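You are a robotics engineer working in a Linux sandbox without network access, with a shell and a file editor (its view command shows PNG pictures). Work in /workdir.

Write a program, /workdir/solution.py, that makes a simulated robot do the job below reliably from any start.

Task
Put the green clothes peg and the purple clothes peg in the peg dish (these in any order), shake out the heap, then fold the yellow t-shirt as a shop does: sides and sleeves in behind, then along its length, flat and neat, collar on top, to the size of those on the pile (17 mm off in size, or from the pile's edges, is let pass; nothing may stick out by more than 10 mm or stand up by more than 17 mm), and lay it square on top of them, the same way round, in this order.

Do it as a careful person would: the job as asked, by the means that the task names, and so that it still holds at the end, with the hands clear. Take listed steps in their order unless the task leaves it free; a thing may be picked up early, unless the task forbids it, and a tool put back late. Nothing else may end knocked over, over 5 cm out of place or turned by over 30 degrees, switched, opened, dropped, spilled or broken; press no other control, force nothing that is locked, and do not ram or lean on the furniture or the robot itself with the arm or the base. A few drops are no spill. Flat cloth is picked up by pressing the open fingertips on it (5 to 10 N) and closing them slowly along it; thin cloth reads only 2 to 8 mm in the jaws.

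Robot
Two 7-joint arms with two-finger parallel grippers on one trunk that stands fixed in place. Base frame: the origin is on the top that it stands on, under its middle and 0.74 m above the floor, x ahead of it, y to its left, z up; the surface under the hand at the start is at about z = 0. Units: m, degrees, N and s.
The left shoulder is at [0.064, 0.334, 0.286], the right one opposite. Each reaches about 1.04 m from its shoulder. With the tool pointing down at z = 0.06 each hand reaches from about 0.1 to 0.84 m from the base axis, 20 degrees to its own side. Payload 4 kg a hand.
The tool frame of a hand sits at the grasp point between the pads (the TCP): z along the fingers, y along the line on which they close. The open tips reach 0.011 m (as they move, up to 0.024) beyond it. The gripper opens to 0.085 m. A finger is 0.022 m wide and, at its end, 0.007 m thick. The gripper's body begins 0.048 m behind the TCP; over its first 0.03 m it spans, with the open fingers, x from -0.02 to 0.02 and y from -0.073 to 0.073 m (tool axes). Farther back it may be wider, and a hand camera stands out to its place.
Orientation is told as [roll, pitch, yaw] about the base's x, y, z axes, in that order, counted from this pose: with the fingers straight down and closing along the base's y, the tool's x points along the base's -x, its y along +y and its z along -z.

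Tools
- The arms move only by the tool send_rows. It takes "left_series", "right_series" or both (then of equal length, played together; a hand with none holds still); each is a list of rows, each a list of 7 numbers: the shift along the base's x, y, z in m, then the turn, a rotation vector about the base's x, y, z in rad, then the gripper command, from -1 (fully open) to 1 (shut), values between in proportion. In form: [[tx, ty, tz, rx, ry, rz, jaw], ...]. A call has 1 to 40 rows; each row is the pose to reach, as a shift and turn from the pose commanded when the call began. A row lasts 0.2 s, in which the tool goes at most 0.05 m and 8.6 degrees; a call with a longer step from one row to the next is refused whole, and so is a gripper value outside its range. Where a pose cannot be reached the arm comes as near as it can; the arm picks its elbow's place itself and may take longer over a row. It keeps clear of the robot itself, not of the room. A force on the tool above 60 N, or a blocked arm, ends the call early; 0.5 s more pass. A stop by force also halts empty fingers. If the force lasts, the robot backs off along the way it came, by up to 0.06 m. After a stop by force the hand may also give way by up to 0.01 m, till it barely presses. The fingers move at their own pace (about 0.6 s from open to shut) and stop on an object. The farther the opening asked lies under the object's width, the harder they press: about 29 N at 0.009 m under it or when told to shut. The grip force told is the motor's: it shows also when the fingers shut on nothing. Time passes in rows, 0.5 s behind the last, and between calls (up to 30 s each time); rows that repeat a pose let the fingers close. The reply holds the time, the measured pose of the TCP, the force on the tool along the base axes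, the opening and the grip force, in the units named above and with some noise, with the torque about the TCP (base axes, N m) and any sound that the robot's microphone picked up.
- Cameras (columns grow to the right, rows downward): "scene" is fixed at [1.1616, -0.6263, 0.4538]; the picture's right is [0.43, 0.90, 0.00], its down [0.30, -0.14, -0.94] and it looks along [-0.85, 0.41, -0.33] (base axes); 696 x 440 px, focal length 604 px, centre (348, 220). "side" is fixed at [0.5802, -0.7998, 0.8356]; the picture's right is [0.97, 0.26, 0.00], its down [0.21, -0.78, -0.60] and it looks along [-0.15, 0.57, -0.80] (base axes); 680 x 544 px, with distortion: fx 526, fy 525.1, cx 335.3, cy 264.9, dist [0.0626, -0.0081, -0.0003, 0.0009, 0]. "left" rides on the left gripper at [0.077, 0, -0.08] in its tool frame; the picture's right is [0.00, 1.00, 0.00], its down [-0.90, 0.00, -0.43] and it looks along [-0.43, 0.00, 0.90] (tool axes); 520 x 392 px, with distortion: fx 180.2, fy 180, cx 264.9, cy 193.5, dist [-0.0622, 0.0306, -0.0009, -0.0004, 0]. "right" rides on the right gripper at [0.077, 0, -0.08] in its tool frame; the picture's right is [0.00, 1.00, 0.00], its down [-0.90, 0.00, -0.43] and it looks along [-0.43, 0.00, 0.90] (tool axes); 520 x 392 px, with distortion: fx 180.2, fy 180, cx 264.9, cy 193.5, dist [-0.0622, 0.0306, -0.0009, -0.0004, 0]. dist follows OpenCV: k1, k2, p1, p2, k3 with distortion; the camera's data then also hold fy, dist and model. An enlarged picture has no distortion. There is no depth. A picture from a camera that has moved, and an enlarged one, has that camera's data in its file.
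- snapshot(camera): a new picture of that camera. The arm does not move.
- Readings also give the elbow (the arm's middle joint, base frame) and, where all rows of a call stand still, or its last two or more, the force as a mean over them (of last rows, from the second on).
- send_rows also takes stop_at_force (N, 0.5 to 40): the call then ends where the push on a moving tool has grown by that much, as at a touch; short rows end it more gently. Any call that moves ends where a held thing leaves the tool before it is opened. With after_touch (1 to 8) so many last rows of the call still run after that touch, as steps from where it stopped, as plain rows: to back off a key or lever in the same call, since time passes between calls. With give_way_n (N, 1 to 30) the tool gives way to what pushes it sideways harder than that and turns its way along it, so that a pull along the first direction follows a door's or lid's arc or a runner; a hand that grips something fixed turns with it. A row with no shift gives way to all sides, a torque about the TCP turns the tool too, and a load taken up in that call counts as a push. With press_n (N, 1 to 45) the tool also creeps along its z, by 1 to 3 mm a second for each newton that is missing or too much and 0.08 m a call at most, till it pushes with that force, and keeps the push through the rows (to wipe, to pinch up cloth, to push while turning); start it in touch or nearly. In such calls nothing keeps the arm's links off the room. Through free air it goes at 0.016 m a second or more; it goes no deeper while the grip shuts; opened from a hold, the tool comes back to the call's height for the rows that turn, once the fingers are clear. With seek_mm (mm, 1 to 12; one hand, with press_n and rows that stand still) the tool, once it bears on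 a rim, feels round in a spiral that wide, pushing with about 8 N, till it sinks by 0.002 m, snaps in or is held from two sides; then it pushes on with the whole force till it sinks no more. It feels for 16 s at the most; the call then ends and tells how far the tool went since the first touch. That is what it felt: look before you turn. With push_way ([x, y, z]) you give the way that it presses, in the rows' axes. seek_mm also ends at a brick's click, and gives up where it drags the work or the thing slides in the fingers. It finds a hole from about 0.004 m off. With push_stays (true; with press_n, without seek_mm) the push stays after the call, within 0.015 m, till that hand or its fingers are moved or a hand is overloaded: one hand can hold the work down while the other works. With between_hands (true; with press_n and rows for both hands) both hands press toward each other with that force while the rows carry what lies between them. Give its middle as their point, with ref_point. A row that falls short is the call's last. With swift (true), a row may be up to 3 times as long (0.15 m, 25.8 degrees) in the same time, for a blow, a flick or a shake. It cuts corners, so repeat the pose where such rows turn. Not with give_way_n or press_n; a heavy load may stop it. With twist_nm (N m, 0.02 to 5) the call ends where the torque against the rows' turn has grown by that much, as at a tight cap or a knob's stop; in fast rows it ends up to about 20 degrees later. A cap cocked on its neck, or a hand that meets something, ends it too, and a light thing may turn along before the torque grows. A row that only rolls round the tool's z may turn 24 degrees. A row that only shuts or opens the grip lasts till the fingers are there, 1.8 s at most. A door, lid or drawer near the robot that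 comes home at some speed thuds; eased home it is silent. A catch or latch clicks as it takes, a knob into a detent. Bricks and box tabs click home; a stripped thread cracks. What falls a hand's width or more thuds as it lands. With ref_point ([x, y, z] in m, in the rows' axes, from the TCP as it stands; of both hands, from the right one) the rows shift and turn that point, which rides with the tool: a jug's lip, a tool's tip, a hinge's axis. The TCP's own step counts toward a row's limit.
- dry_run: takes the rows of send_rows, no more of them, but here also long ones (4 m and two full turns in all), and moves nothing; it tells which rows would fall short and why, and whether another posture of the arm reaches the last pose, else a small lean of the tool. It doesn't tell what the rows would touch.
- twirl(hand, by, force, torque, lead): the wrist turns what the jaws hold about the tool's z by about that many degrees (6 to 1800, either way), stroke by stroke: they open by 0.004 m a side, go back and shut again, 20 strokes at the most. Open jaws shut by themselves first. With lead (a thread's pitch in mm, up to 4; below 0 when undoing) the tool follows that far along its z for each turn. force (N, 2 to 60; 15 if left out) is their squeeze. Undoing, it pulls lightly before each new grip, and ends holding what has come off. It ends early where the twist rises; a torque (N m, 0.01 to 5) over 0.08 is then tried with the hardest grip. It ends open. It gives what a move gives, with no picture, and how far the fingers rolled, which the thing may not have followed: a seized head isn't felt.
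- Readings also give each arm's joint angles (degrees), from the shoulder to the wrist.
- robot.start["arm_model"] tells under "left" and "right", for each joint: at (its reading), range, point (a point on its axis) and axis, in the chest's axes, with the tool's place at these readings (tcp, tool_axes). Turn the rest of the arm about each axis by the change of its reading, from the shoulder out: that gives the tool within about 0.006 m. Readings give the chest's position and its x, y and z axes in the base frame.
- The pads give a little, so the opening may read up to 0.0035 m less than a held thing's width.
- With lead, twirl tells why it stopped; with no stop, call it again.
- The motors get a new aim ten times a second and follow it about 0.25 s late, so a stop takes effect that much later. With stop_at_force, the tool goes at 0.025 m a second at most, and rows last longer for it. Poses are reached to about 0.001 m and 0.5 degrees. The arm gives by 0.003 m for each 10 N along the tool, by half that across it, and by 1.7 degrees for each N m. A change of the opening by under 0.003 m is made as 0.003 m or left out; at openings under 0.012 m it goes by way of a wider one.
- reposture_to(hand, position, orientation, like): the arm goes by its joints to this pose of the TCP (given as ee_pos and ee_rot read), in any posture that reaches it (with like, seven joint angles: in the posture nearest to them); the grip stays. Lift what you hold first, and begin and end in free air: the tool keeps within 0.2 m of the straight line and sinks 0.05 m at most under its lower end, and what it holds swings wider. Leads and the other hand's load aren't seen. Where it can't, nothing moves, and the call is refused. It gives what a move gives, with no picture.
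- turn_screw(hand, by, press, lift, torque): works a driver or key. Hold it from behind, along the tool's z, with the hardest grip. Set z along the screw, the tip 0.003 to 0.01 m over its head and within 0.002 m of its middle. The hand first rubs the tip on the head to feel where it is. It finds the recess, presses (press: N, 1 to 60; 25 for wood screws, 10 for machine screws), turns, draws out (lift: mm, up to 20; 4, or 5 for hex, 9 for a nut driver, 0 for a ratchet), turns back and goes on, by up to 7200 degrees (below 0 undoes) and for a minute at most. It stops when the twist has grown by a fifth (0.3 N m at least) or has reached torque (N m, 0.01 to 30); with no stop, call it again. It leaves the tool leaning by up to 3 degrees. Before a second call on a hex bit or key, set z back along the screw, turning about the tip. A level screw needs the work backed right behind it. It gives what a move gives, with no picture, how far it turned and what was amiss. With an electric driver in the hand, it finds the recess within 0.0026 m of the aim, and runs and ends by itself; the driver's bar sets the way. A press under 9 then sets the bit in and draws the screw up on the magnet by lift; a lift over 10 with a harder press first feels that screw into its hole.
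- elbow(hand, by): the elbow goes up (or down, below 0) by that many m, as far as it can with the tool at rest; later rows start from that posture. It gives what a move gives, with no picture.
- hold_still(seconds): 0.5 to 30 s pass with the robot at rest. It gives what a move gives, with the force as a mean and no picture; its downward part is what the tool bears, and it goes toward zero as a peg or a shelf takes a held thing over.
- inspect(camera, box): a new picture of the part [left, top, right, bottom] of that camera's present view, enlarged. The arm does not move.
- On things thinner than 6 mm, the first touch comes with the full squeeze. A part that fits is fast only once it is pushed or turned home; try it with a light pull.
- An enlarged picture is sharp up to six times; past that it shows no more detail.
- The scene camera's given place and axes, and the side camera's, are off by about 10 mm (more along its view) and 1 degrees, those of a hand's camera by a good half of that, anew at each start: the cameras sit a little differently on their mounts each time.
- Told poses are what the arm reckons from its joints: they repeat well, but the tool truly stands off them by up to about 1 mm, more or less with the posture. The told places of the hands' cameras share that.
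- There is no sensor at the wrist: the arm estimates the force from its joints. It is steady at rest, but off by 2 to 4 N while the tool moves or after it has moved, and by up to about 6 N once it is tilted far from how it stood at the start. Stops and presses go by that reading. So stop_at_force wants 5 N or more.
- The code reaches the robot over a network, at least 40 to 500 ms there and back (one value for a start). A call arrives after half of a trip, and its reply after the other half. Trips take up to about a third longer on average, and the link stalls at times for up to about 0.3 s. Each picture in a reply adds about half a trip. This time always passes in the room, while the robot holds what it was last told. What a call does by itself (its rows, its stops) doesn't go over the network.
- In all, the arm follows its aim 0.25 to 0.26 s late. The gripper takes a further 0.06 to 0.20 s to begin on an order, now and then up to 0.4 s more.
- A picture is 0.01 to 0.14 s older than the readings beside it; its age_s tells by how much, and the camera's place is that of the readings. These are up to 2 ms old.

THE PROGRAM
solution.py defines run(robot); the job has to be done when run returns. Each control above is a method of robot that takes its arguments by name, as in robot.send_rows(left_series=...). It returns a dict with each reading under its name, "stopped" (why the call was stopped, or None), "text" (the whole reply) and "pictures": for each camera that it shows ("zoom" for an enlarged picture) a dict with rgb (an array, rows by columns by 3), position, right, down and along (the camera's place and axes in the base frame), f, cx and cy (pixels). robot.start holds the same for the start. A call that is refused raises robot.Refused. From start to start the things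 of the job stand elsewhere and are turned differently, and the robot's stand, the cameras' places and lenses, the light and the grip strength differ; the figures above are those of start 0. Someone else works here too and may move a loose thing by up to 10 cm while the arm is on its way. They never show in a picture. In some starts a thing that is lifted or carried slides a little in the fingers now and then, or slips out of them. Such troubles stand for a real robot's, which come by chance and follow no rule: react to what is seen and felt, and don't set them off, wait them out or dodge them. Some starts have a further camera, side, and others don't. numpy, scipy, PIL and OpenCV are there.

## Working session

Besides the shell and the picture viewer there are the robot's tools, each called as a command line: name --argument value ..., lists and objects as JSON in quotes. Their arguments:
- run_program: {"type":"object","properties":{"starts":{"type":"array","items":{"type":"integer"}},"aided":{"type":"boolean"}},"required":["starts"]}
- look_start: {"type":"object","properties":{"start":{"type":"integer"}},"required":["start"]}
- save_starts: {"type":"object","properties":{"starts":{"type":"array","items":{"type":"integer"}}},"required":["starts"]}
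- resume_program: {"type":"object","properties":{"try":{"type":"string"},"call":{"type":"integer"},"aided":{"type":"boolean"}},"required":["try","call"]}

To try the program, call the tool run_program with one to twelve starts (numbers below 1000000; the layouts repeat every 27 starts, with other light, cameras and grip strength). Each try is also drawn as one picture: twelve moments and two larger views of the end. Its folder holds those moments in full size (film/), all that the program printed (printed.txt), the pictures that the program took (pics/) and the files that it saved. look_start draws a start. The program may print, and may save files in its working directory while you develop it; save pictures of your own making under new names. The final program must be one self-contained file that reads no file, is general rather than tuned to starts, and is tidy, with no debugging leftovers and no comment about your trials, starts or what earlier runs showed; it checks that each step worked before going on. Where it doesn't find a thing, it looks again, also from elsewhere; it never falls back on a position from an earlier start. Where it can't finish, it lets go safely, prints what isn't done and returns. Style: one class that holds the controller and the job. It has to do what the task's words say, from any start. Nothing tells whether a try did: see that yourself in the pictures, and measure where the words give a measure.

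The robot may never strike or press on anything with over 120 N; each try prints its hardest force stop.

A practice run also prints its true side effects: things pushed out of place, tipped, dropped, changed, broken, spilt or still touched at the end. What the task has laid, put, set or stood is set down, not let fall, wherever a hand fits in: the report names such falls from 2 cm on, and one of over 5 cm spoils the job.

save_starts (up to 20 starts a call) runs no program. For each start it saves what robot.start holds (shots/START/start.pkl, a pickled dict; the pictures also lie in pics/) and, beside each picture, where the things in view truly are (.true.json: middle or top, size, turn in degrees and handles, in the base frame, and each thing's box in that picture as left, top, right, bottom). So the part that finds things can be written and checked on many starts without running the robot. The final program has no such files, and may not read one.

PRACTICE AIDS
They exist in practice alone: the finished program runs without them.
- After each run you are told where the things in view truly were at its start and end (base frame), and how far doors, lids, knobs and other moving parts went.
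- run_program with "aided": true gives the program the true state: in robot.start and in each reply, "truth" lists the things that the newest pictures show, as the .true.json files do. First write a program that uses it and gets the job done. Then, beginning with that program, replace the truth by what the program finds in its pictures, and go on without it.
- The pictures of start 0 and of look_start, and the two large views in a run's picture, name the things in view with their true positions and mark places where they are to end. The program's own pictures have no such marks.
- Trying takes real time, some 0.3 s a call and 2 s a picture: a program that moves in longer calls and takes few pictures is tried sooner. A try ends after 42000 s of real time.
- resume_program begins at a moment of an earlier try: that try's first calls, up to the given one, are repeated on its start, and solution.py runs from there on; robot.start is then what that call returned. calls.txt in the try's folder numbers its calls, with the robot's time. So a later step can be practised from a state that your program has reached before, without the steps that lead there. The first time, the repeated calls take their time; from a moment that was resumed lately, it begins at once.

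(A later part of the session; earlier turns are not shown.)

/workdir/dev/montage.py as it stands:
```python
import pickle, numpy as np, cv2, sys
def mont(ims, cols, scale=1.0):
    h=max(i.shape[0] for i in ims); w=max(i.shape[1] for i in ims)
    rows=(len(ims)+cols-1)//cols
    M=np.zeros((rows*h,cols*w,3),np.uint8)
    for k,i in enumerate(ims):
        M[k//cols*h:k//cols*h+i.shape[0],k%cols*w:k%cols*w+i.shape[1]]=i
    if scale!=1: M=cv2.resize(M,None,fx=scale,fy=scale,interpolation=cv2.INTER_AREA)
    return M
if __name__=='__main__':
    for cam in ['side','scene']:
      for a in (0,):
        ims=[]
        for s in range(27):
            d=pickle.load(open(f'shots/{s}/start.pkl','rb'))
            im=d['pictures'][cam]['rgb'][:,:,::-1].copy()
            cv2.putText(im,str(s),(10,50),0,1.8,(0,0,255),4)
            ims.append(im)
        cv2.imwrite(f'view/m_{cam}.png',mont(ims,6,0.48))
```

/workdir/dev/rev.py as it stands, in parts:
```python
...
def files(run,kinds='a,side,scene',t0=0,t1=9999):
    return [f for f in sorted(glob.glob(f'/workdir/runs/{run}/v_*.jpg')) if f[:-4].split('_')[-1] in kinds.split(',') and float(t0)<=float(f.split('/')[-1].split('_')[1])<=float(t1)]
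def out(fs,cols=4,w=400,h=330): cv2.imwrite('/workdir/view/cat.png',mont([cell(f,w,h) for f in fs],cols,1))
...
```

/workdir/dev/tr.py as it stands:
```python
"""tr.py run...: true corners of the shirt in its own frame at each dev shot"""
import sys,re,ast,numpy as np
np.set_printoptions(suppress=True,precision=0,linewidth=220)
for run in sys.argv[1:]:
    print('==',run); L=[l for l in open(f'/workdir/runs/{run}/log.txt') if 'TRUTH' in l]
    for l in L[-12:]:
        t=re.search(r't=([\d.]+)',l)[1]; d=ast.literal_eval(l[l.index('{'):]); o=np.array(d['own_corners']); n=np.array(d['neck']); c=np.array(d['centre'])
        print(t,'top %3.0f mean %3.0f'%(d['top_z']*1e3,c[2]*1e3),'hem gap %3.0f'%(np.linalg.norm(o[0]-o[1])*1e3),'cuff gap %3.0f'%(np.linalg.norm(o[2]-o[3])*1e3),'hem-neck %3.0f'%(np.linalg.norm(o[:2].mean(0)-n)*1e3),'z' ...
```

```bash
cd /workdir; W=190 dev/lg 015_start85 015_start120 015_start140 | grep -v -E 'edge|span'; python3 dev/tr.py 015_start85 015_start120 015_start140 | grep -v "open 0.[5-9]"
```

```text
== 015_start85
[391s t=152.3] shirt [ 0.303 0.6498 160.4 ] body [0.082 0.274 0.2832] sleeves 0.2306868380091385 0.271702584355883 hem False up False [(2.95, 0.282, 0.231, 115, 99, 0.032), (3.18, 0.258, 0.2
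[442s t=152.3] lay 3.6030863461769447 [([ 0.2733, 0.7138, -120.7623]), ([ 0.1776, 0.5447, 59.2377])] [ 0.116 0.1032 -15. ]
[442s t=152.3] fetch 0.49072554324157575 [ 0.1776 0.5447 59.2377] [ 0.0367 -0.1966]
[931s t=202.4] shirt [ 0.2874 0.4713 169.1199] body [0.0363 0.2654 0.273 ] sleeves 0.26683102196684094 0.2012733515317193 hem False up False [(2.47, 0.3, 0.257, 103, 121, 0.034), (2.89, 0.37
[938s t=202.4] lay 1.8684509355524668 [([ 0.1573, 0.6335, -80.7987]), ([ 0.2026, 0.3578, 99.2013])] [ 0.116 0.1032 -15. ]
[1945s t=261.5] shirt [ 0.4144 0.0175 166.6162] body [0.0026 0.1167 0.124 ] sleeves 0.05111948678600886 0.07049372436429024 hem True up True [(0.49, 0.312, 0.306, 110, 96, 0.144), (3.18, 0.2
[1946s t=261.5] lay 3.3749298391353464 [([ 0.4218, 0.1612, 166.8956]), ([ 0.3548, -0.1078, 163.2471])] [ 0.1704 0.2271 -60. ]
[2514s t=303.3] shirt [ 0.1612 0.2508 299.9061] body [0.0013 0.0064 0.0107] sleeves 0.013557269463690663 0.005811730082458294 hem True up False [(0.5, 0.314, 0.309, 109, 95, 0.135), (2.61, 0
[2515s t=303.3] fold 0.449316601716085 [([ 0.2869, 0.2984, 209.9061]), ([ 0.5125, 0.0768, 209.9061])]
[2962s t=335.5] side -1 -0.084 [ 0.1553 0.253 301.3843] [[-0.073, 0.1583], [-0.079, 0.1561], [-0.0817, 0.1588], [-0.08, 0.216], [-0.081, 0.2354], [-0.0814, 0.1706]]
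[2963s t=335.5] fold 1.2585078469114714 [([ 0.0461, 0.1666, 391.3843]), ([ 0.1359, -0.1267, 391.3843])]
[3207s t=362.6] side 1 0.0896782012886778 [ 0.159 0.2552 303.7386] [[-0.0752, 0.0893], [-0.0806, 0.0957], [-0.0812, 0.0989], [-0.0816, 0.0998], [-0.0802, 0.1018], [-0.0773, 0.1054]]
[3218s t=366.6] strip [ 0.2728 0.0689 302.7229] [0.1801 0.4478] -0.2180958779623868
[3218s t=366.6] fold 0.8508400558977907 [([ 0.2278, 0.2739, 302.7229]), ([ 0.1022, 0.1993, 302.7229])]
[3553s t=400.1] folded [-0.0882 0.003 ] [0.0982 0.2299]
[3568s t=403.1] packet [ 0.3321 -0.0315 303.7432] [0.1833 0.2252] 1.8902597635639202
[4472s t=442.0] placed [0.0017 0.0079] -1.9327516728322394 [0.1857 0.236 ] [-0.0931 -0.1091] [0.0975 0.1245]
[4713s t=459.9] placed [0.0017 0.0108] -1.8895528344889385 [0.1848 0.2365] [-0.0939 -0.1069] [0.0976 0.1277]
[4958s t=480.2] placed [0.0016 0.0103] -2.1448844853348987 [0.1851 0.2379] [-0.0935 -0.1084] [0.0978 0.1277]
== 015_start120
[539s t=184.9] shirt [ 0.4826 0.2612 323.5469] body [0.0842 0.2711 0.2806] sleeves 0.23884043167473923 0.2632292508915087 hem False up False [(3.09, 0.26, 0.205, 98, 135, 0.051), (3.09, 0.28
[546s t=184.9] lay 1.3172085726950526 [([ 0.6364, 0.3124, -130.3459]), ([ 0.5156, 0.1637, 49.6541])] [0.2217 0.19 0. ]
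[1836s t=241.1] shirt [ 0.4967 0.2014 186.8134] body [0.0025 0.123 0.134 ] sleeves 0.06141681606657329 0.07835184478759766 hem True up True [(0.34, 0.31, 0.306, 107, 92, 0.134), (2.71, 0.324
[1840s t=241.1] lay 3.758427938903491 [([ 0.4543, 0.3395, 186.8525]), ([ 0.4851, 0.0632, 185.0457])] [ 0.5071 0.2296 -150. ]
[2526s t=300.7] shirt [ 0.5378 0.2527 209.874 ] body [0.0023 0.0052 0.0107] sleeves 0.010156222630590576 0.009719237884954714 hem True up False [(0.48, 0.314, 0.31, 106, 99, 0.106), (2.64, 0
[2526s t=300.7] fold 0.024730481041299407 [([ 0.5899, 0.1259, 119.874 ]), ([ 0.3703, -0.0925, 119.874 ])]
[2981s t=335.7] side -1 -0.084 [ 0.5408 0.2593 211.0389] [[-0.0826, 0.157], [-0.0852, 0.1568], [-0.085, 0.1589], [-0.0841, 0.2163], [-0.0837, 0.2456], [-0.0813, 0.1752]]
[2982s t=335.7] fold 1.704618428011118 [([ 0.4549, 0.3675, 301.0389]), ([ 0.1495, 0.2791, 301.0389])]
[3278s t=372.6] side 1 0.08540343361602012 [ 0.5398 0.2596 214.4414] [[-0.0828, 0.0953], [-0.0851, 0.0961], [-0.0848, 0.0977], [-0.0846, 0.0976], [-0.0867, 0.1015], [-0.0823, 0.0992]]
[3291s t=378.1] strip [ 0.3567 0.1418 214.1302] [0.1824 0.4442] -0.21828441461283093
[3291s t=378.1] fold 0.9099173030927021 [([ 0.5592, 0.1909, 214.1302]), ([ 0.4813, 0.3145, 214.1302])]
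[3668s t=415.5] folded [-0.0933 -0.0011] [0.0999 0.2312]
[3689s t=420.1] packet [ 0.2603 0.0803 212.3528] [0.1856 0.2306] 1.6369323530471083
[4674s t=464.4] placed [-0.0027 0.0006] -1.827693725782865 [0.1866 0.2417] [-0.0983 -0.1225] [0.0949 0.1199]
[4907s t=487.6] placed [0.0001 0.0021] -1.9725102122179692 [0.1847 0.2432] [-0.0949 -0.1203] [0.0962 0.122 ]
[5186s t=512.9] placed [0.0004 0.002 ] -2.206890113542329 [0.1846 0.2442] [-0.0943 -0.1201] [0.0967 0.1223]
== 015_start140
[460s t=159.4] shirt [ 0.1621 0.5139 334.6997] body [0.0899 0.2637 0.2717] sleeves 0.2435571322883031 0.2561932850349149 hem False up False [(3.02, 0.254, 0.205, 104, 120, 0.049), (3.28, 0.2
[470s t=159.4] lay 1.8409221707199441 [([ 0.2857, 0.6041, -105.9352]), ([ 0.2371, 0.4196, 74.0648])] [ 0.4032 0.134 -105. ]
[1684s t=218.5] shirt [ 0.3232 -0.2147 79.4217] body [0.0308 0.0721 0.1001] sleeves 0.04790901090168575 0.08984995986173992 hem True up True [(0.41, 0.312, 0.306, 101, 97, 0.104), (2.92, 0.2
[1685s t=218.5] lay 1.8159514470664084 [([ 0.4774, -0.1651, 85.2217]), ([ 0.2026, -0.1299, 80.3041])] [ 0.4991 0.1491 -135. ]
[2197s t=253.8] shirt [ 0.5421 0.1736 223.014 ] body [0.0011 0.0047 0.0097] sleeves 0.03663303891599955 0.010456995039773723 hem False up False [(1.28, 0.318, 0.313, 95, 105, 0.038), (2.92, 
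[2197s t=253.8] fold 0.03844318533877207 [([ 0.6221, 0.0608, 133.014 ]), ([ 0.4282, -0.1845, 133.014 ])]
[2479s t=279.8] side -1 -0.082 [ 0.5461 0.1756 223.5852] [[-0.0809, 0.1597], [-0.0806, 0.1558], [-0.0797, 0.1597], [-0.082, 0.2214], [-0.0818, 0.2461], [-0.0818, 0.1812]]
[2479s t=279.8] fold 0.024094979412052617 [([ 0.4345, 0.2623, 313.5852]), ([ 0.1619, 0.1147, 313.5852])]
[2907s t=310.7] side 1 0.0850731857028518 [ 0.5437 0.1778 225.825 ] [[-0.0815, 0.0819], [-0.0805, 0.0844], [-0.081, 0.0837], [-0.0815, 0.0849], [-0.0829, 0.0926], [-0.0806, 0.0925]]
[2916s t=313.9] strip [ 0.3908 0.0235 225.4016] [0.165 0.4487] -0.2178924960737183
[2916s t=313.9] fold 0.5144260968741474 [([ 0.5784, 0.1097, 225.4016]), ([ 0.4781, 0.2159, 225.4016])]
[3204s t=344.0] folded [-0.0847 0.0024] [0.0937 0.2336]
[3221s t=348.6] swing 11.832399180142403 2.7460533605166964 [ 0.3052 -0.0567 223.6464] [ 0.3341 -0.0291 283.6464]
[3398s t=366.1] packet [ 0.3349 -0.0266 281.0099] [0.1678 0.2333] 2.3345418497638146
[4318s t=406.1] placed [0.0043 0.0046] -2.3057087020524136 [0.1754 0.2414] [-0.0864 -0.1159] [0.0954 0.1247]
[4535s t=423.5] placed [0.0049 0.0061] -2.85324695497755 [0.1747 0.2415] [-0.0855 -0.1146] [0.0961 0.1254]
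[4792s t=441.4] placed [0.0048 0.0021] -2.388514948800548 [0.1753 0.2457] [-0.0853 -0.1204] [0.0959 0.1251]
[1120s t=200.4] draw_out 8 l [0.547, -0.257, 0.42, 31.224, -21.565, 73.805, 0.0] F[1.5, 0.7, -1.4] g0.0024 J[46, 37, -24, 37, 21, 79, 44] r [0.083, -0.132, 0.42, 0.0, 0.0, 253.805, 0.0] F[0.3, -0.6, -0.7] g0.0024 J[26, -16, -21, 93, -6, 101, 25] SHORT stopped in row 5 (left hand): the force on the tool changed by as much as was asked; the commanded pose now lies on the row's line, as far along as the tool got [[0.467
[3374s t=360.1] swing 4 r [0.334, -0.029, 0.08, 0.0, 0.0, 283.646, 0.085] F[0.2, -1.7, -0.5] g0.0852 J[20, 39, -40, 111, 37, 42, 20] SHORT stopped in row 4 (right hand): the held thing left the tool; the commanded pose is now the measured one [[0.3336, -0.0285, 0.0773]] ['left_joint angles: [-0.1, 25.9, 11.5, 58.1, -11.7, 92.0, 57.0]', 'right_joint angles: [20.2, 39.4, -40.6, 111.4, 37.5, 42.9, 20.6]']
== 015_start85
288.8 top 486 mean 256 hem gap 316 cuff gap 338 hem-neck 421 z [472. 477. 121. 125.] 54 open 0.15
388.2 top  49 mean  13 hem gap  43 cuff gap  93 hem-neck  58 z [ 8.  9. 11. 11.] 0 open 0.27
396.9 top  46 mean  14 hem gap  44 cuff gap  93 hem-neck  58 z [11.  9. 12. 11.] 0 open 0.28
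419.7 top  35 mean  12 hem gap  46 cuff gap  94 hem-neck  58 z [12.  9. 12. 11.] -2 open 0.25
428.7 top 273 mean 164 hem gap  48 cuff gap  91 hem-neck  75 z [ 87.  97.  97. 136.] 27 open 0.09
432.1 top  90 mean  66 hem gap  61 cuff gap  89 hem-neck  91 z [56. 59. 62. 70.] 27 open 0.27
442.0 top  99 mean  69 hem gap  62 cuff gap  89 hem-neck  88 z [56. 58. 61. 70.] 31 open 0.29
459.9 top  93 mean  66 hem gap  62 cuff gap  88 hem-neck  85 z [55. 58. 57. 66.] 32 open 0.29
480.2 top  95 mean  65 hem gap  63 cuff gap  89 hem-neck  86 z [55. 58. 57. 66.] 32 open 0.29
== 015_start120
279.9 top 485 mean 258 hem gap 314 cuff gap 352 hem-neck 422 z [479. 478. 129. 125.] 57 open 0.13
400.8 top  34 mean  12 hem gap  53 cuff gap  91 hem-neck  36 z [18. 15.  7. 15.] 2 open 0.28
410.1 top  34 mean  12 hem gap  59 cuff gap  92 hem-neck  36 z [ 9. 10.  7. 15.] 2 open 0.29
439.7 top  41 mean  11 hem gap  62 cuff gap  92 hem-neck  36 z [ 8. 11.  7. 15.] 2 open 0.25
447.5 top 278 mean 174 hem gap  76 cuff gap  67 hem-neck  55 z [ 92.  93. 133. 125.] 41 open 0.09
451.6 top  98 mean  68 hem gap  90 cuff gap  74 hem-neck  80 z [56. 59. 71. 67.] 32 open 0.25
464.4 top 100 mean  69 hem gap  90 cuff gap  77 hem-neck  75 z [58. 58. 72. 64.] 53 open 0.3
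487.6 top  94 mean  66 hem gap  90 cuff gap  76 hem-neck  76 z [56. 58. 62. 62.] 51 open 0.3
512.9 top  94 mean  66 hem gap  91 cuff gap  80 hem-neck  77 z [56. 58. 62. 62.] 50 open 0.3
== 015_start140
310.7 top  37 mean   9 hem gap  24 cuff gap  77 hem-neck 425 z [10. 15. 13. 15.] 2 open 0.49
333.8 top  43 mean  14 hem gap  26 cuff gap  78 hem-neck  40 z [18. 15. 10. 11.] 2 open 0.25
340.7 top  41 mean  14 hem gap  24 cuff gap  78 hem-neck  42 z [19. 13. 10. 13.] 2 open 0.25
363.0 top  38 mean  14 hem gap  21 cuff gap  69 hem-neck  44 z [22. 15.  7. 12.] 2 open 0.26
384.5 top  36 mean  12 hem gap  24 cuff gap  71 hem-neck  42 z [18. 15.  8. 13.] 3 open 0.24
392.6 top 264 mean 155 hem gap  56 cuff gap  66 hem-neck  72 z [ 71.  79. 112. 112.] 23 open 0.09
395.9 top  91 mean  67 hem gap  65 cuff gap  71 hem-neck  84 z [55. 58. 80. 70.] 35 open 0.27
406.1 top  96 mean  70 hem gap  68 cuff gap  70 hem-neck  82 z [55. 58. 80. 70.] 43 open 0.28
423.5 top  93 mean  67 hem gap  67 cuff gap  72 hem-neck  85 z [55. 56. 74. 67.] 38 open 0.29
441.4 top  96 mean  66 hem gap  67 cuff gap  73 hem-neck  85 z [55. 56. 73. 67.] 38 open 0.29
```

```bash
cd /workdir && python3 - <<'E'
import sys,re; sys.path.insert(0,'/workdir/dev')
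from rev import *
fs=[]
for r in('85','120','140'):
    L=open(f'runs/015_start{r}/log.txt').read()
    t0=float(re.findall(r't=([\d.]+)\] packet',L)[0]); t1=float(re.findall(r't=([\d.]+)\] placed',L)[0])
    f=files('015_start'+r,'side,scene',t0,t1+.1); a=files('015_start'+r,'a',t0-15,t1+.1)
    print(r,[x.split('/')[-1] for x in f+a])
    fs+=[a[-2]]+[x for x in f if 'scene' in x][-3:]+[a[-1]]+[x for x in f if 'side' in x][-3:]
out(fs,4,400,300)
E
```

```text
85 ['v_0419.7_scene.jpg', 'v_0419.7_side.jpg', 'v_0428.7_scene.jpg', 'v_0428.7_side.jpg', 'v_0432.1_scene.jpg', 'v_0432.1_side.jpg', 'v_0442.0_scene.jpg', 'v_0442.0_side.jpg', 'v_0396.9_a.jpg', 'v_0442.0_a.jpg']
120 ['v_0439.7_scene.jpg', 'v_0439.7_side.jpg', 'v_0447.5_scene.jpg', 'v_0447.5_side.jpg', 'v_0451.6_scene.jpg', 'v_0451.6_side.jpg', 'v_0464.4_scene.jpg', 'v_0464.4_side.jpg', 'v_0410.1_a.jpg', 'v_0464.4_a.jpg']
140 ['v_0384.5_scene.jpg', 'v_0384.5_side.jpg', 'v_0392.6_scene.jpg', 'v_0392.6_side.jpg', 'v_0395.9_scene.jpg', 'v_0395.9_side.jpg', 'v_0406.1_scene.jpg', 'v_0406.1_side.jpg', 'v_0363.0_a.jpg', 'v_0406.1_a.jpg']
```

View /workdir/view/cat.png

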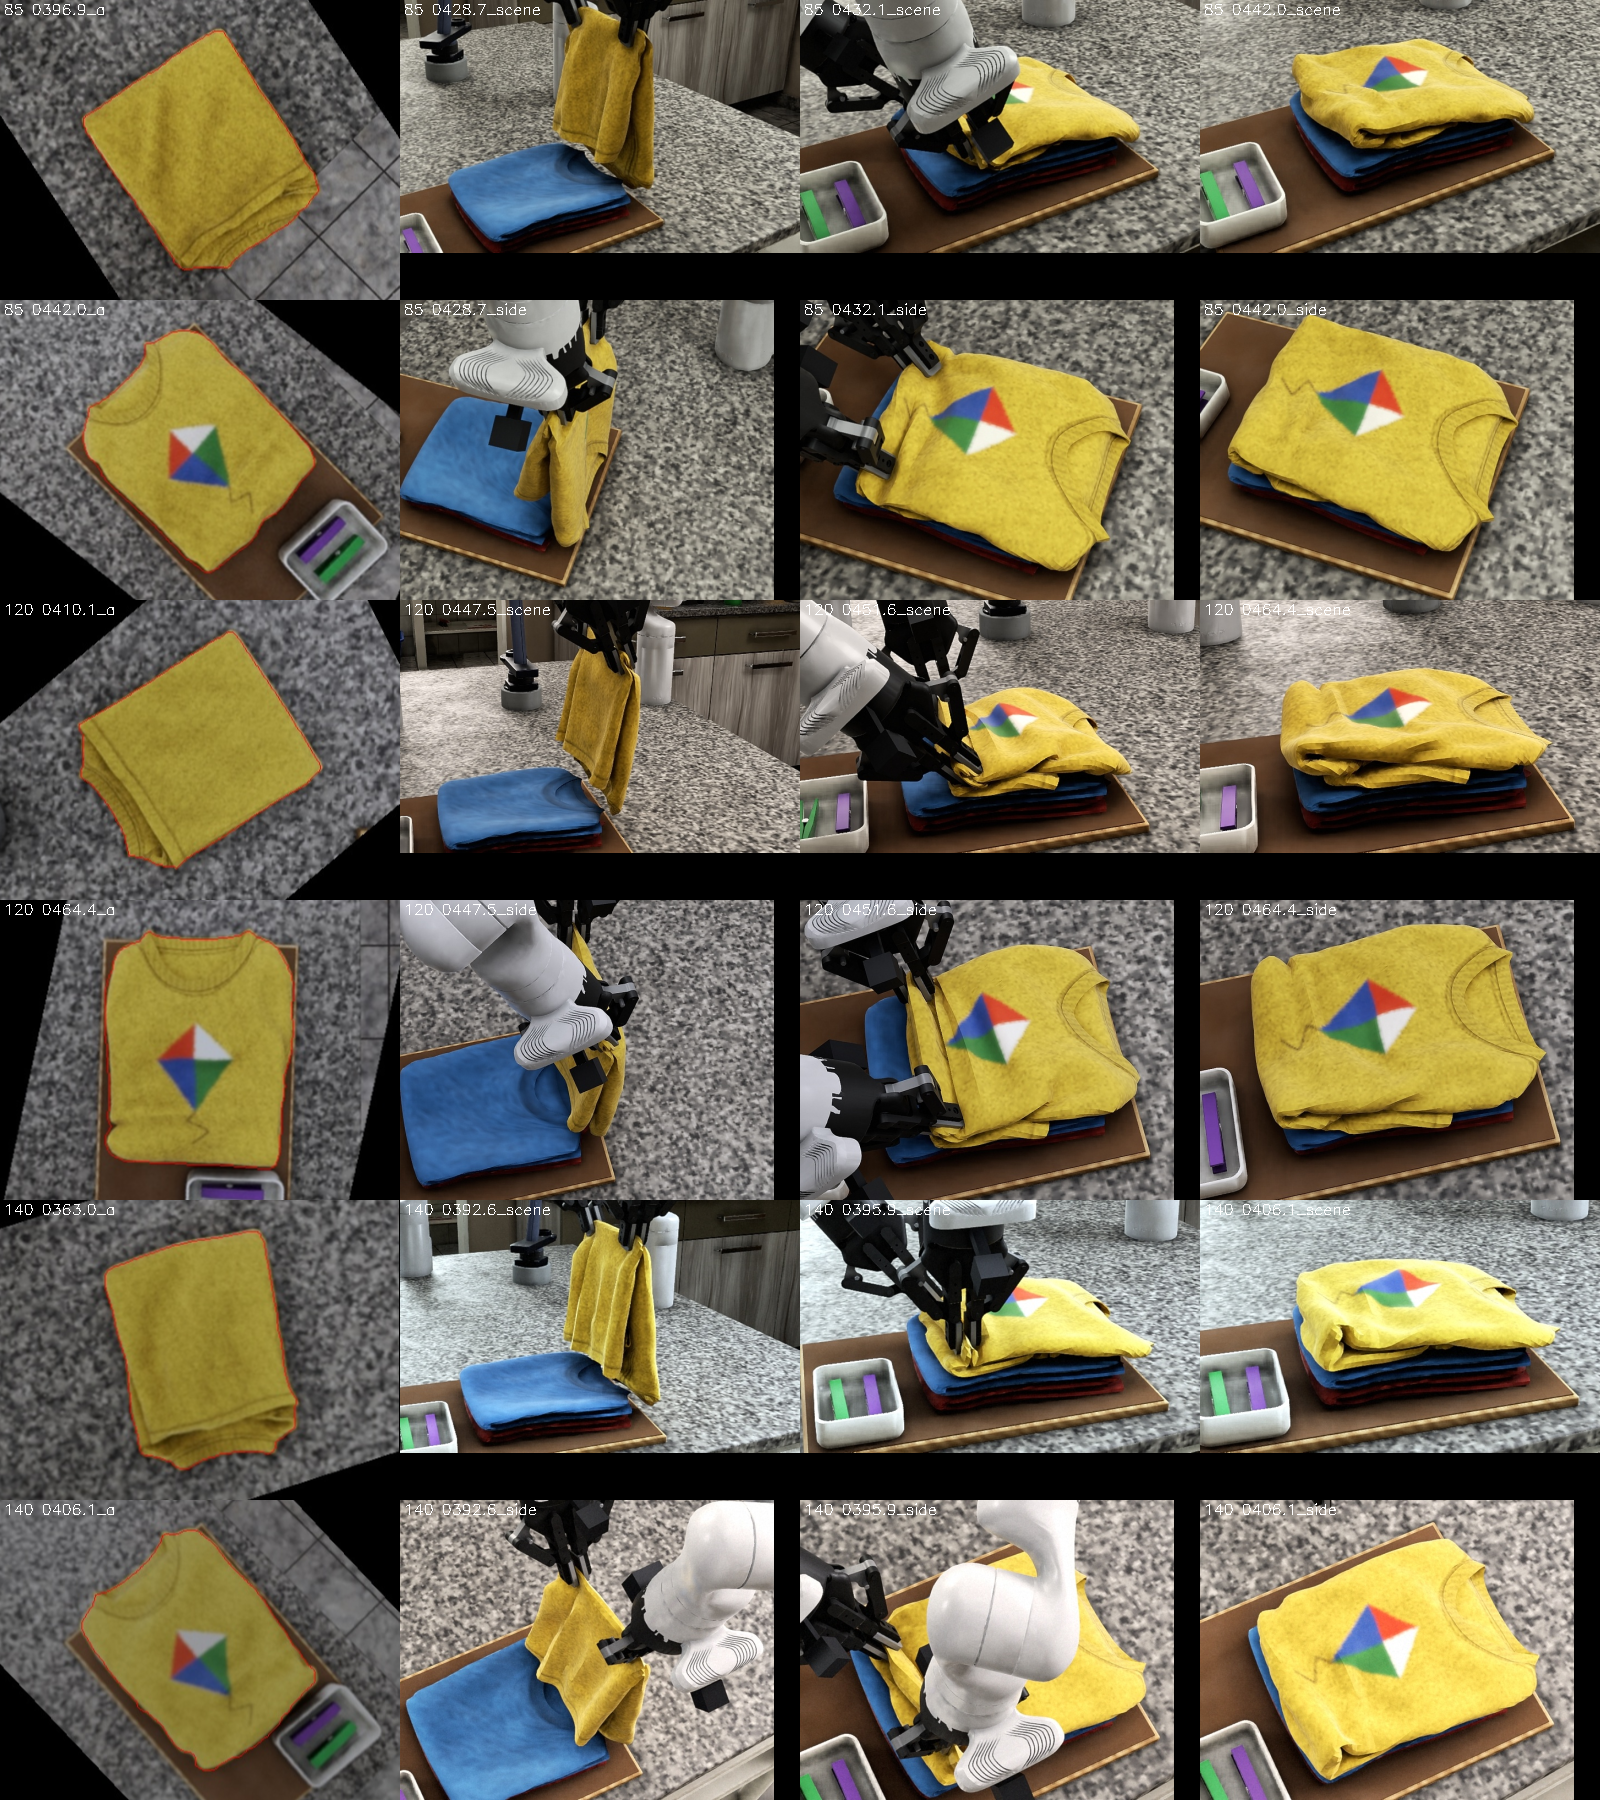

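```bash
cd /workdir; wc -l src/*; ls runs | tail -30; cat src/a_head.py src/b_arms.py
```

```text
   58 src/a_head.py
  185 src/b_arms.py
  186 src/c_vision.py
  196 src/d_things.py
  333 src/e_job.py
  330 src/f_cloth.py
   43 src/y_dev.py
   24 src/z_run.py
 1355 total
009_start91
010_start91
011_start0
011_start20
011_start4
011_start7
012_start113
012_start16
012_start160
012_start49
012_start65
012_start94
013_start123
013_start157
013_start166
013_start34
013_start54
013_start98
014_start103
014_start121
014_start135
014_start179
014_start42
014_start70
015_start120
015_start140
015_start163
015_start196
015_start63
015_start85
"""Puts two pegs in their dish, spreads a heaped t-shirt, folds it and lays it on the pile."""
import itertools
import re

import cv2
import numpy as np
from scipy import ndimage
from scipy.optimize import least_squares
from scipy.spatial.transform import Rotation
DEBUG = []  # DEV


# ---------------------------------------------------------------- plane geometry

CORNERS = np.array([[-1, -1], [1, -1], [1, 1], [-1, 1]]) / 2


def unit(v):
    return np.asarray(v, float) / max(np.linalg.norm(v), 1e-9)


def heading(v):
    return np.degrees(np.arctan2(v[1], v[0]))


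def toward(angle):
    return np.array([np.cos(np.radians(angle)), np.sin(np.radians(angle))])


def wrap(angle):
    return (angle + 180) % 360 - 180


def outer(frame, points):
    """From a frame (x, y, heading of its y axis) to the base."""
    return frame[:2] + np.asarray(points, float) @ [toward(frame[2] - 90), toward(frame[2])]


def inner(frame, points):
    """From the base to a frame."""
    return (np.asarray(points, float) - frame[:2]) @ np.transpose([toward(frame[2] - 90), toward(frame[2])])


def moved(frame, x=0.0, y=0.0, turn=0.0):
    return np.array([*outer(frame, (x, y)), frame[2] + turn])


def box_distance(frame, size, points):
    """How far points lie outside a rectangle round the frame's origin; below 0 inside."""
    over = np.abs(inner(frame, points)) - np.asarray(size) / 2
    return np.linalg.norm(np.maximum(over, 0), axis=-1) + np.minimum(over.max(-1), 0)


def tight_box(points):
    """Frame and size of the least rectangle round points, its y axis along the longer side."""
    centre, size, turn = cv2.minAreaRect(np.float32(points * 1000))
    return np.array([*np.divide(centre, 1000), turn + 90 * (size[0] < size[1])]), np.sort(size) / 1000


# ---------------------------------------------------------------- the arms
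# A pose is [fingertip x, y, z, lean toward x, lean toward y, yaw, opening], in m and degrees.

HANDS = ('left', 'right')
SHOULDER = {'left': np.array([0.06, 0.33, 0.286]), 'right': np.array([0.06, -0.33, 0.286])}
UPPER_ARM, FOREARM, HAND = 0.421, 0.314, 0.333
OPEN = 0.085
LENS = np.array([0.077, 0, -0.091])     # a hand's camera, in tool axes from the open fingertips
# Balls (x, y, z, radius) that enclose a hand, in tool axes from the fingertips, and the trunk.
HAND_BALLS = np.array([[0, 0, -0.035, 0.022], [0, 0.032, -0.08, 0.026], [0, -0.032, -0.08, 0.026],
                       [0, 0, -0.125, 0.042], [0, 0, -0.18, 0.045], [0, 0, -0.25, 0.047], [0, 0, -0.325, 0.058],
                       [0.08, 0, -0.108, 0.028], [-0.055, 0.025, -0.175, 0.024], [-0.055, -0.025, -0.175, 0.024]])
TRUNK_BALLS = np.array([[-0.1 * z, 0, z, 0.055 if z < 0.1 else 0.03] for z in np.arange(0.03, 0.9, 0.06)]
                       + [[0.06, y, z, 0.05 if z < 0.2 else 0.062]
                          for y in (-0.33, 0.33) for z in (0.04, 0.12, 0.2, 0.286)])
LEANS = np.array([(x, y) for x in range(-48, 49, 6) for y in range(-48, 49, 6) if np.hypot(x, y) < 50], float)


def pose(xy, z, closing, gap=0.0, lean=(0, 0)):
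    """A pose whose fingers close along the heading `closing`."""
    return np.array([xy[0], xy[1], z, lean[0], lean[1], closing - 90, gap], float)


def changed(p, shift=(0, 0, 0), **new):
    p = p.copy()
    p[:3] += shift
    for name, value in new.items():
        p[dict(xy=slice(0, 2), z=2, lean=slice(3, 5), yaw=5, gap=6)[name]] = value
    return p


REST = {'left': pose((0.40, 0.30), 0.34, 270, OPEN), 'right': pose((0.40, -0.30), 0.34, 270, OPEN)}
ASIDE = {'left': changed(REST['left'], xy=(0.30, 0.42)), 'right': changed(REST['right'], xy=(0.30, -0.42))}


def turn_of(p):
    zero = np.zeros(p.shape[:-1])
    return (Rotation.from_rotvec(np.stack([p[..., 4], -p[..., 3], zero], -1), degrees=True)
            * Rotation.from_rotvec(np.stack([zero, zero, p[..., 5]], -1), degrees=True))


def tool_axes(p):
    return turn_of(p).as_matrix() * [-1, 1, -1]


def tip_reach(gap):
    """How far the fingertips stand beyond the TCP at this opening."""
    return np.interp(gap, [0, 0.02, 0.04, 0.06, OPEN], [0.0243, 0.0236, 0.0215, 0.0179, 0.011])


def tcp_of(p):
    return p[:3] - tool_axes(p)[:, 2] * tip_reach(p[6])


def resting(p, z):
    """The pose raised or lowered till the lowest corner of its fingertips is at height z."""
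    return changed(p, z=z + np.abs(tool_axes(p)[2, :2]) @ [0.011, p[6] / 2 + 0.004])


def roll_of(hand, p):
    """The wrist's roll from the middle of its range."""
    return p[..., 5] - 180 - heading((p[..., :2] - SHOULDER[hand][:2]).T)


def shortfall(lack):
    """What is lacking, and a little for coming close to lacking something."""
    return np.maximum(lack, 0) + 0.06 * np.clip(lack + 0.02, 0, 0.02)


def overlap(a, b):
    """By how much two sets of balls lack their clearance."""
    apart = np.linalg.norm(a[..., :, None, :3] - b[..., None, :, :3], axis=-1) - a[..., :, None, 3] - b[..., None, :, 3]
    return shortfall(0.02 - apart.min((-1, -2)))


def arm_model(hand, poses):
    """How far each pose is from what the arm can do (m), and the balls that enclose the arm there."""
    axes, shoulder = tool_axes(poses), SHOULDER[hand]
    wrist = poses[:, :3] - HAND * axes[:, :, 2]
    out = wrist - shoulder
    far, level = np.linalg.norm(out, axis=1), np.hypot(out[:, 0], out[:, 1]) + 1e-9
    pitch = np.arctan2(out[:, 2], level) + np.arccos(
        np.clip((far ** 2 + UPPER_ARM ** 2 - FOREARM ** 2) / (2 * far * UPPER_ARM), -1, 1))
    elbow = shoulder + UPPER_ARM * np.c_[out[:, :2] * (np.cos(pitch) / level)[:, None], np.sin(pitch)]
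    forearm = (wrist - elbow) / np.linalg.norm(wrist - elbow, axis=1)[:, None]
    bend = np.degrees(np.arccos(np.clip((forearm * axes[:, :, 2]).sum(1), -1, 1)))
    hinge = np.cross(forearm, axes[:, :, 2])
    hinge *= (np.sign(hinge[:, 1] * out[:, 0] - hinge[:, 0] * out[:, 1]) / (np.linalg.norm(hinge, axis=1) + 1e-9))[:, None]
    roll = np.degrees(np.arccos(np.clip(-(hinge * axes[:, :, 1]).sum(1), -1, 1)))
    links = [wrist + (elbow - wrist) * k for k in (0.25, 0.5, 0.75, 1)] + [elbow + (shoulder - elbow) * k for k in (0.2, 0.4, 0.6)]
    centres = np.concatenate([poses[:, None, :3] + HAND_BALLS[:, :3] @ axes.transpose(0, 2, 1), np.stack(links, 1)], 1)
    radii = np.r_[HAND_BALLS[:, 3], 0.045, 0.045, 0.048, 0.06, 0.048, 0.048, 0.048]
    balls = np.concatenate([centres, np.broadcast_to(radii[:, None], centres.shape[:2] + (1,))], 2)
    lack = np.array([far - 0.714, 0.26 - far, 0.138 - level, 0.002 * (bend - 108), 0.002 * (12 - bend),
                     0.002 * (roll - 160), 0.012 - (centres[:, 1:, 2] - radii[1:]).min(1)])
    return shortfall(lack).sum(0) + overlap(balls, TRUNK_BALLS), balls


def ease(poses, firm=False):
    """Cost and poses with the least leans that let the hands be there together. Firm: keep both fingertips level."""
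    best = {}
    for hand, p in poses.items():
        tries = np.tile(p, (len(LEANS), 1))
        tries[:, 3:5] += LEANS @ [toward(p[5] + 90), toward(p[5])]
        lack, balls = arm_model(hand, tries)
        cost = 40 * lack + (1 + firm) * (np.hypot(*LEANS.T) / 400 + (LEANS ** 2).sum(1) / 20000) + firm * np.abs(LEANS[:, 0]) / 15
        keep = np.argsort(cost)[:40]
        best[hand] = tries[keep], cost[keep], balls[keep]
    if len(best) == 1:
        return best[hand][1][0], {hand: best[hand][0][0]}
    (left, left_cost, left_balls), (right, right_cost, right_balls) = best['left'], best['right']
    cost = left_cost[:, None] + right_cost
    if overlap(left_balls[0], right_balls[0]):
        cost += 40 * overlap(left_balls[:, None], right_balls[None])
    i, j = np.unravel_index(cost.argmin(), cost.shape)
    return cost[i, j], {'left': left[i], 'right': right[j]}


def between(path, step=0.04, turn=10):
    """A path (a list of poses by hand) cut into steps."""
    dense = [path[0]]
    for a, b in zip(path, path[1:]):
        count = 1 + int(max(max(np.linalg.norm(b[h][:3] - a[h][:3]) / step,
                                np.linalg.norm(b[h][3:6] - a[h][3:6]) / turn) for h in a))
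        dense += [{h: a[h] + (b[h] - a[h]) * k / count for h in a} for k in range(1, count + 1)]
    return dense


def strain(path):
    """The most by which the arms fall short or come too near each other along a path."""
    dense = between(path)
    arms = [arm_model(hand, np.array([step[hand] for step in dense])) for hand in dense[0]]
    return (sum(arm[0] for arm in arms) + (overlap(arms[0][1], arms[1][1]) if len(arms) > 1 else 0)).max()


def share(tracks, hands=HANDS, firm=(0,), flips=(0, 180)):
    """Cost and path of the easiest way to give each track (a list of poses) to a hand."""
    best = np.inf, None
    for names in itertools.permutations(hands, len(tracks)):
        for turns in itertools.product(flips, repeat=len(tracks)):
            given = {hand: np.array(track) for hand, track in zip(names, tracks)}
            for (hand, track), turn in zip(given.items(), turns):
                roll = roll_of(hand, track[0])
                track[:, 5] += wrap(roll + turn) - roll
            roll = [np.abs(roll_of(hand, track)).max() for hand, track in given.items()]
            far = sum(np.linalg.norm(track[0, :3] - SHOULDER[hand]) for hand, track in given.items())
            cost, path = sum(roll) / 5000 + (max(roll) > 175) * 100 + far / 5 * (len(tracks) == 1), []
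            for k in range(len(tracks[0])):
                if cost >= best[0]:
                    break
                more, poses = ease({hand: track[k] for hand, track in given.items()}, k in firm)
                cost, path = cost + more, path + [poses]
            else:
                best = min(best, (cost + 40 * strain(path), path), key=lambda found: found[0])
    return best


def carry(track):
    """Cost and path of the easiest way for one hand to follow a track while what it holds stays level."""
    best = np.inf, None
    for hand, turn in itertools.product(HANDS, (0, 180)):
        poses = np.array(track)
        poses[:, 5] += wrap(roll_of(hand, poses[0]) + turn) - roll_of(hand, poses[0])
        tries = np.repeat(poses[:, None], len(LEANS), 1)
        for p in tries:
            p[:, 3:5] = LEANS @ [toward(p[0, 5] + 90), toward(p[0, 5])] / 2
        roll = np.abs(roll_of(hand, poses)).max()
        cost = (sum(40 * arm_model(hand, p)[0] for p in tries) + np.hypot(*LEANS.T) / 400 + np.abs(LEANS[:, 0]) / 200
                + roll / 5000 + (roll > 165) * 100)
        best = min(best, (cost.min(), [{hand: p} for p in tries[:, cost.argmin()]]), key=lambda found: found[0])
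    return best


def viewpoints(hand, point, distance):
    """Poses from which the clear part of the hand's picture is centred on a point, and how awkward each is."""
    out = heading(point[:2] - SHOULDER[hand][:2])
    poses = np.array([pose((0, 0), 0, out + yaw + 90, OPEN, toward(out) * tilt + toward(out + yaw + 180) * 8)
                      for yaw in range(30, 331, 15) for tilt in range(-24, 50, 4)])
    axes = tool_axes(poses)
    sight = axes @ unit([-0.14, 0, 1])
    poses[:, :3] = point - distance * sight - axes @ LENS
    lack, balls = arm_model(hand, poses)
    return poses, 40 * lack + np.degrees(np.arccos(np.clip(-sight[:, 2], -1, 1))) / 100, balls
```

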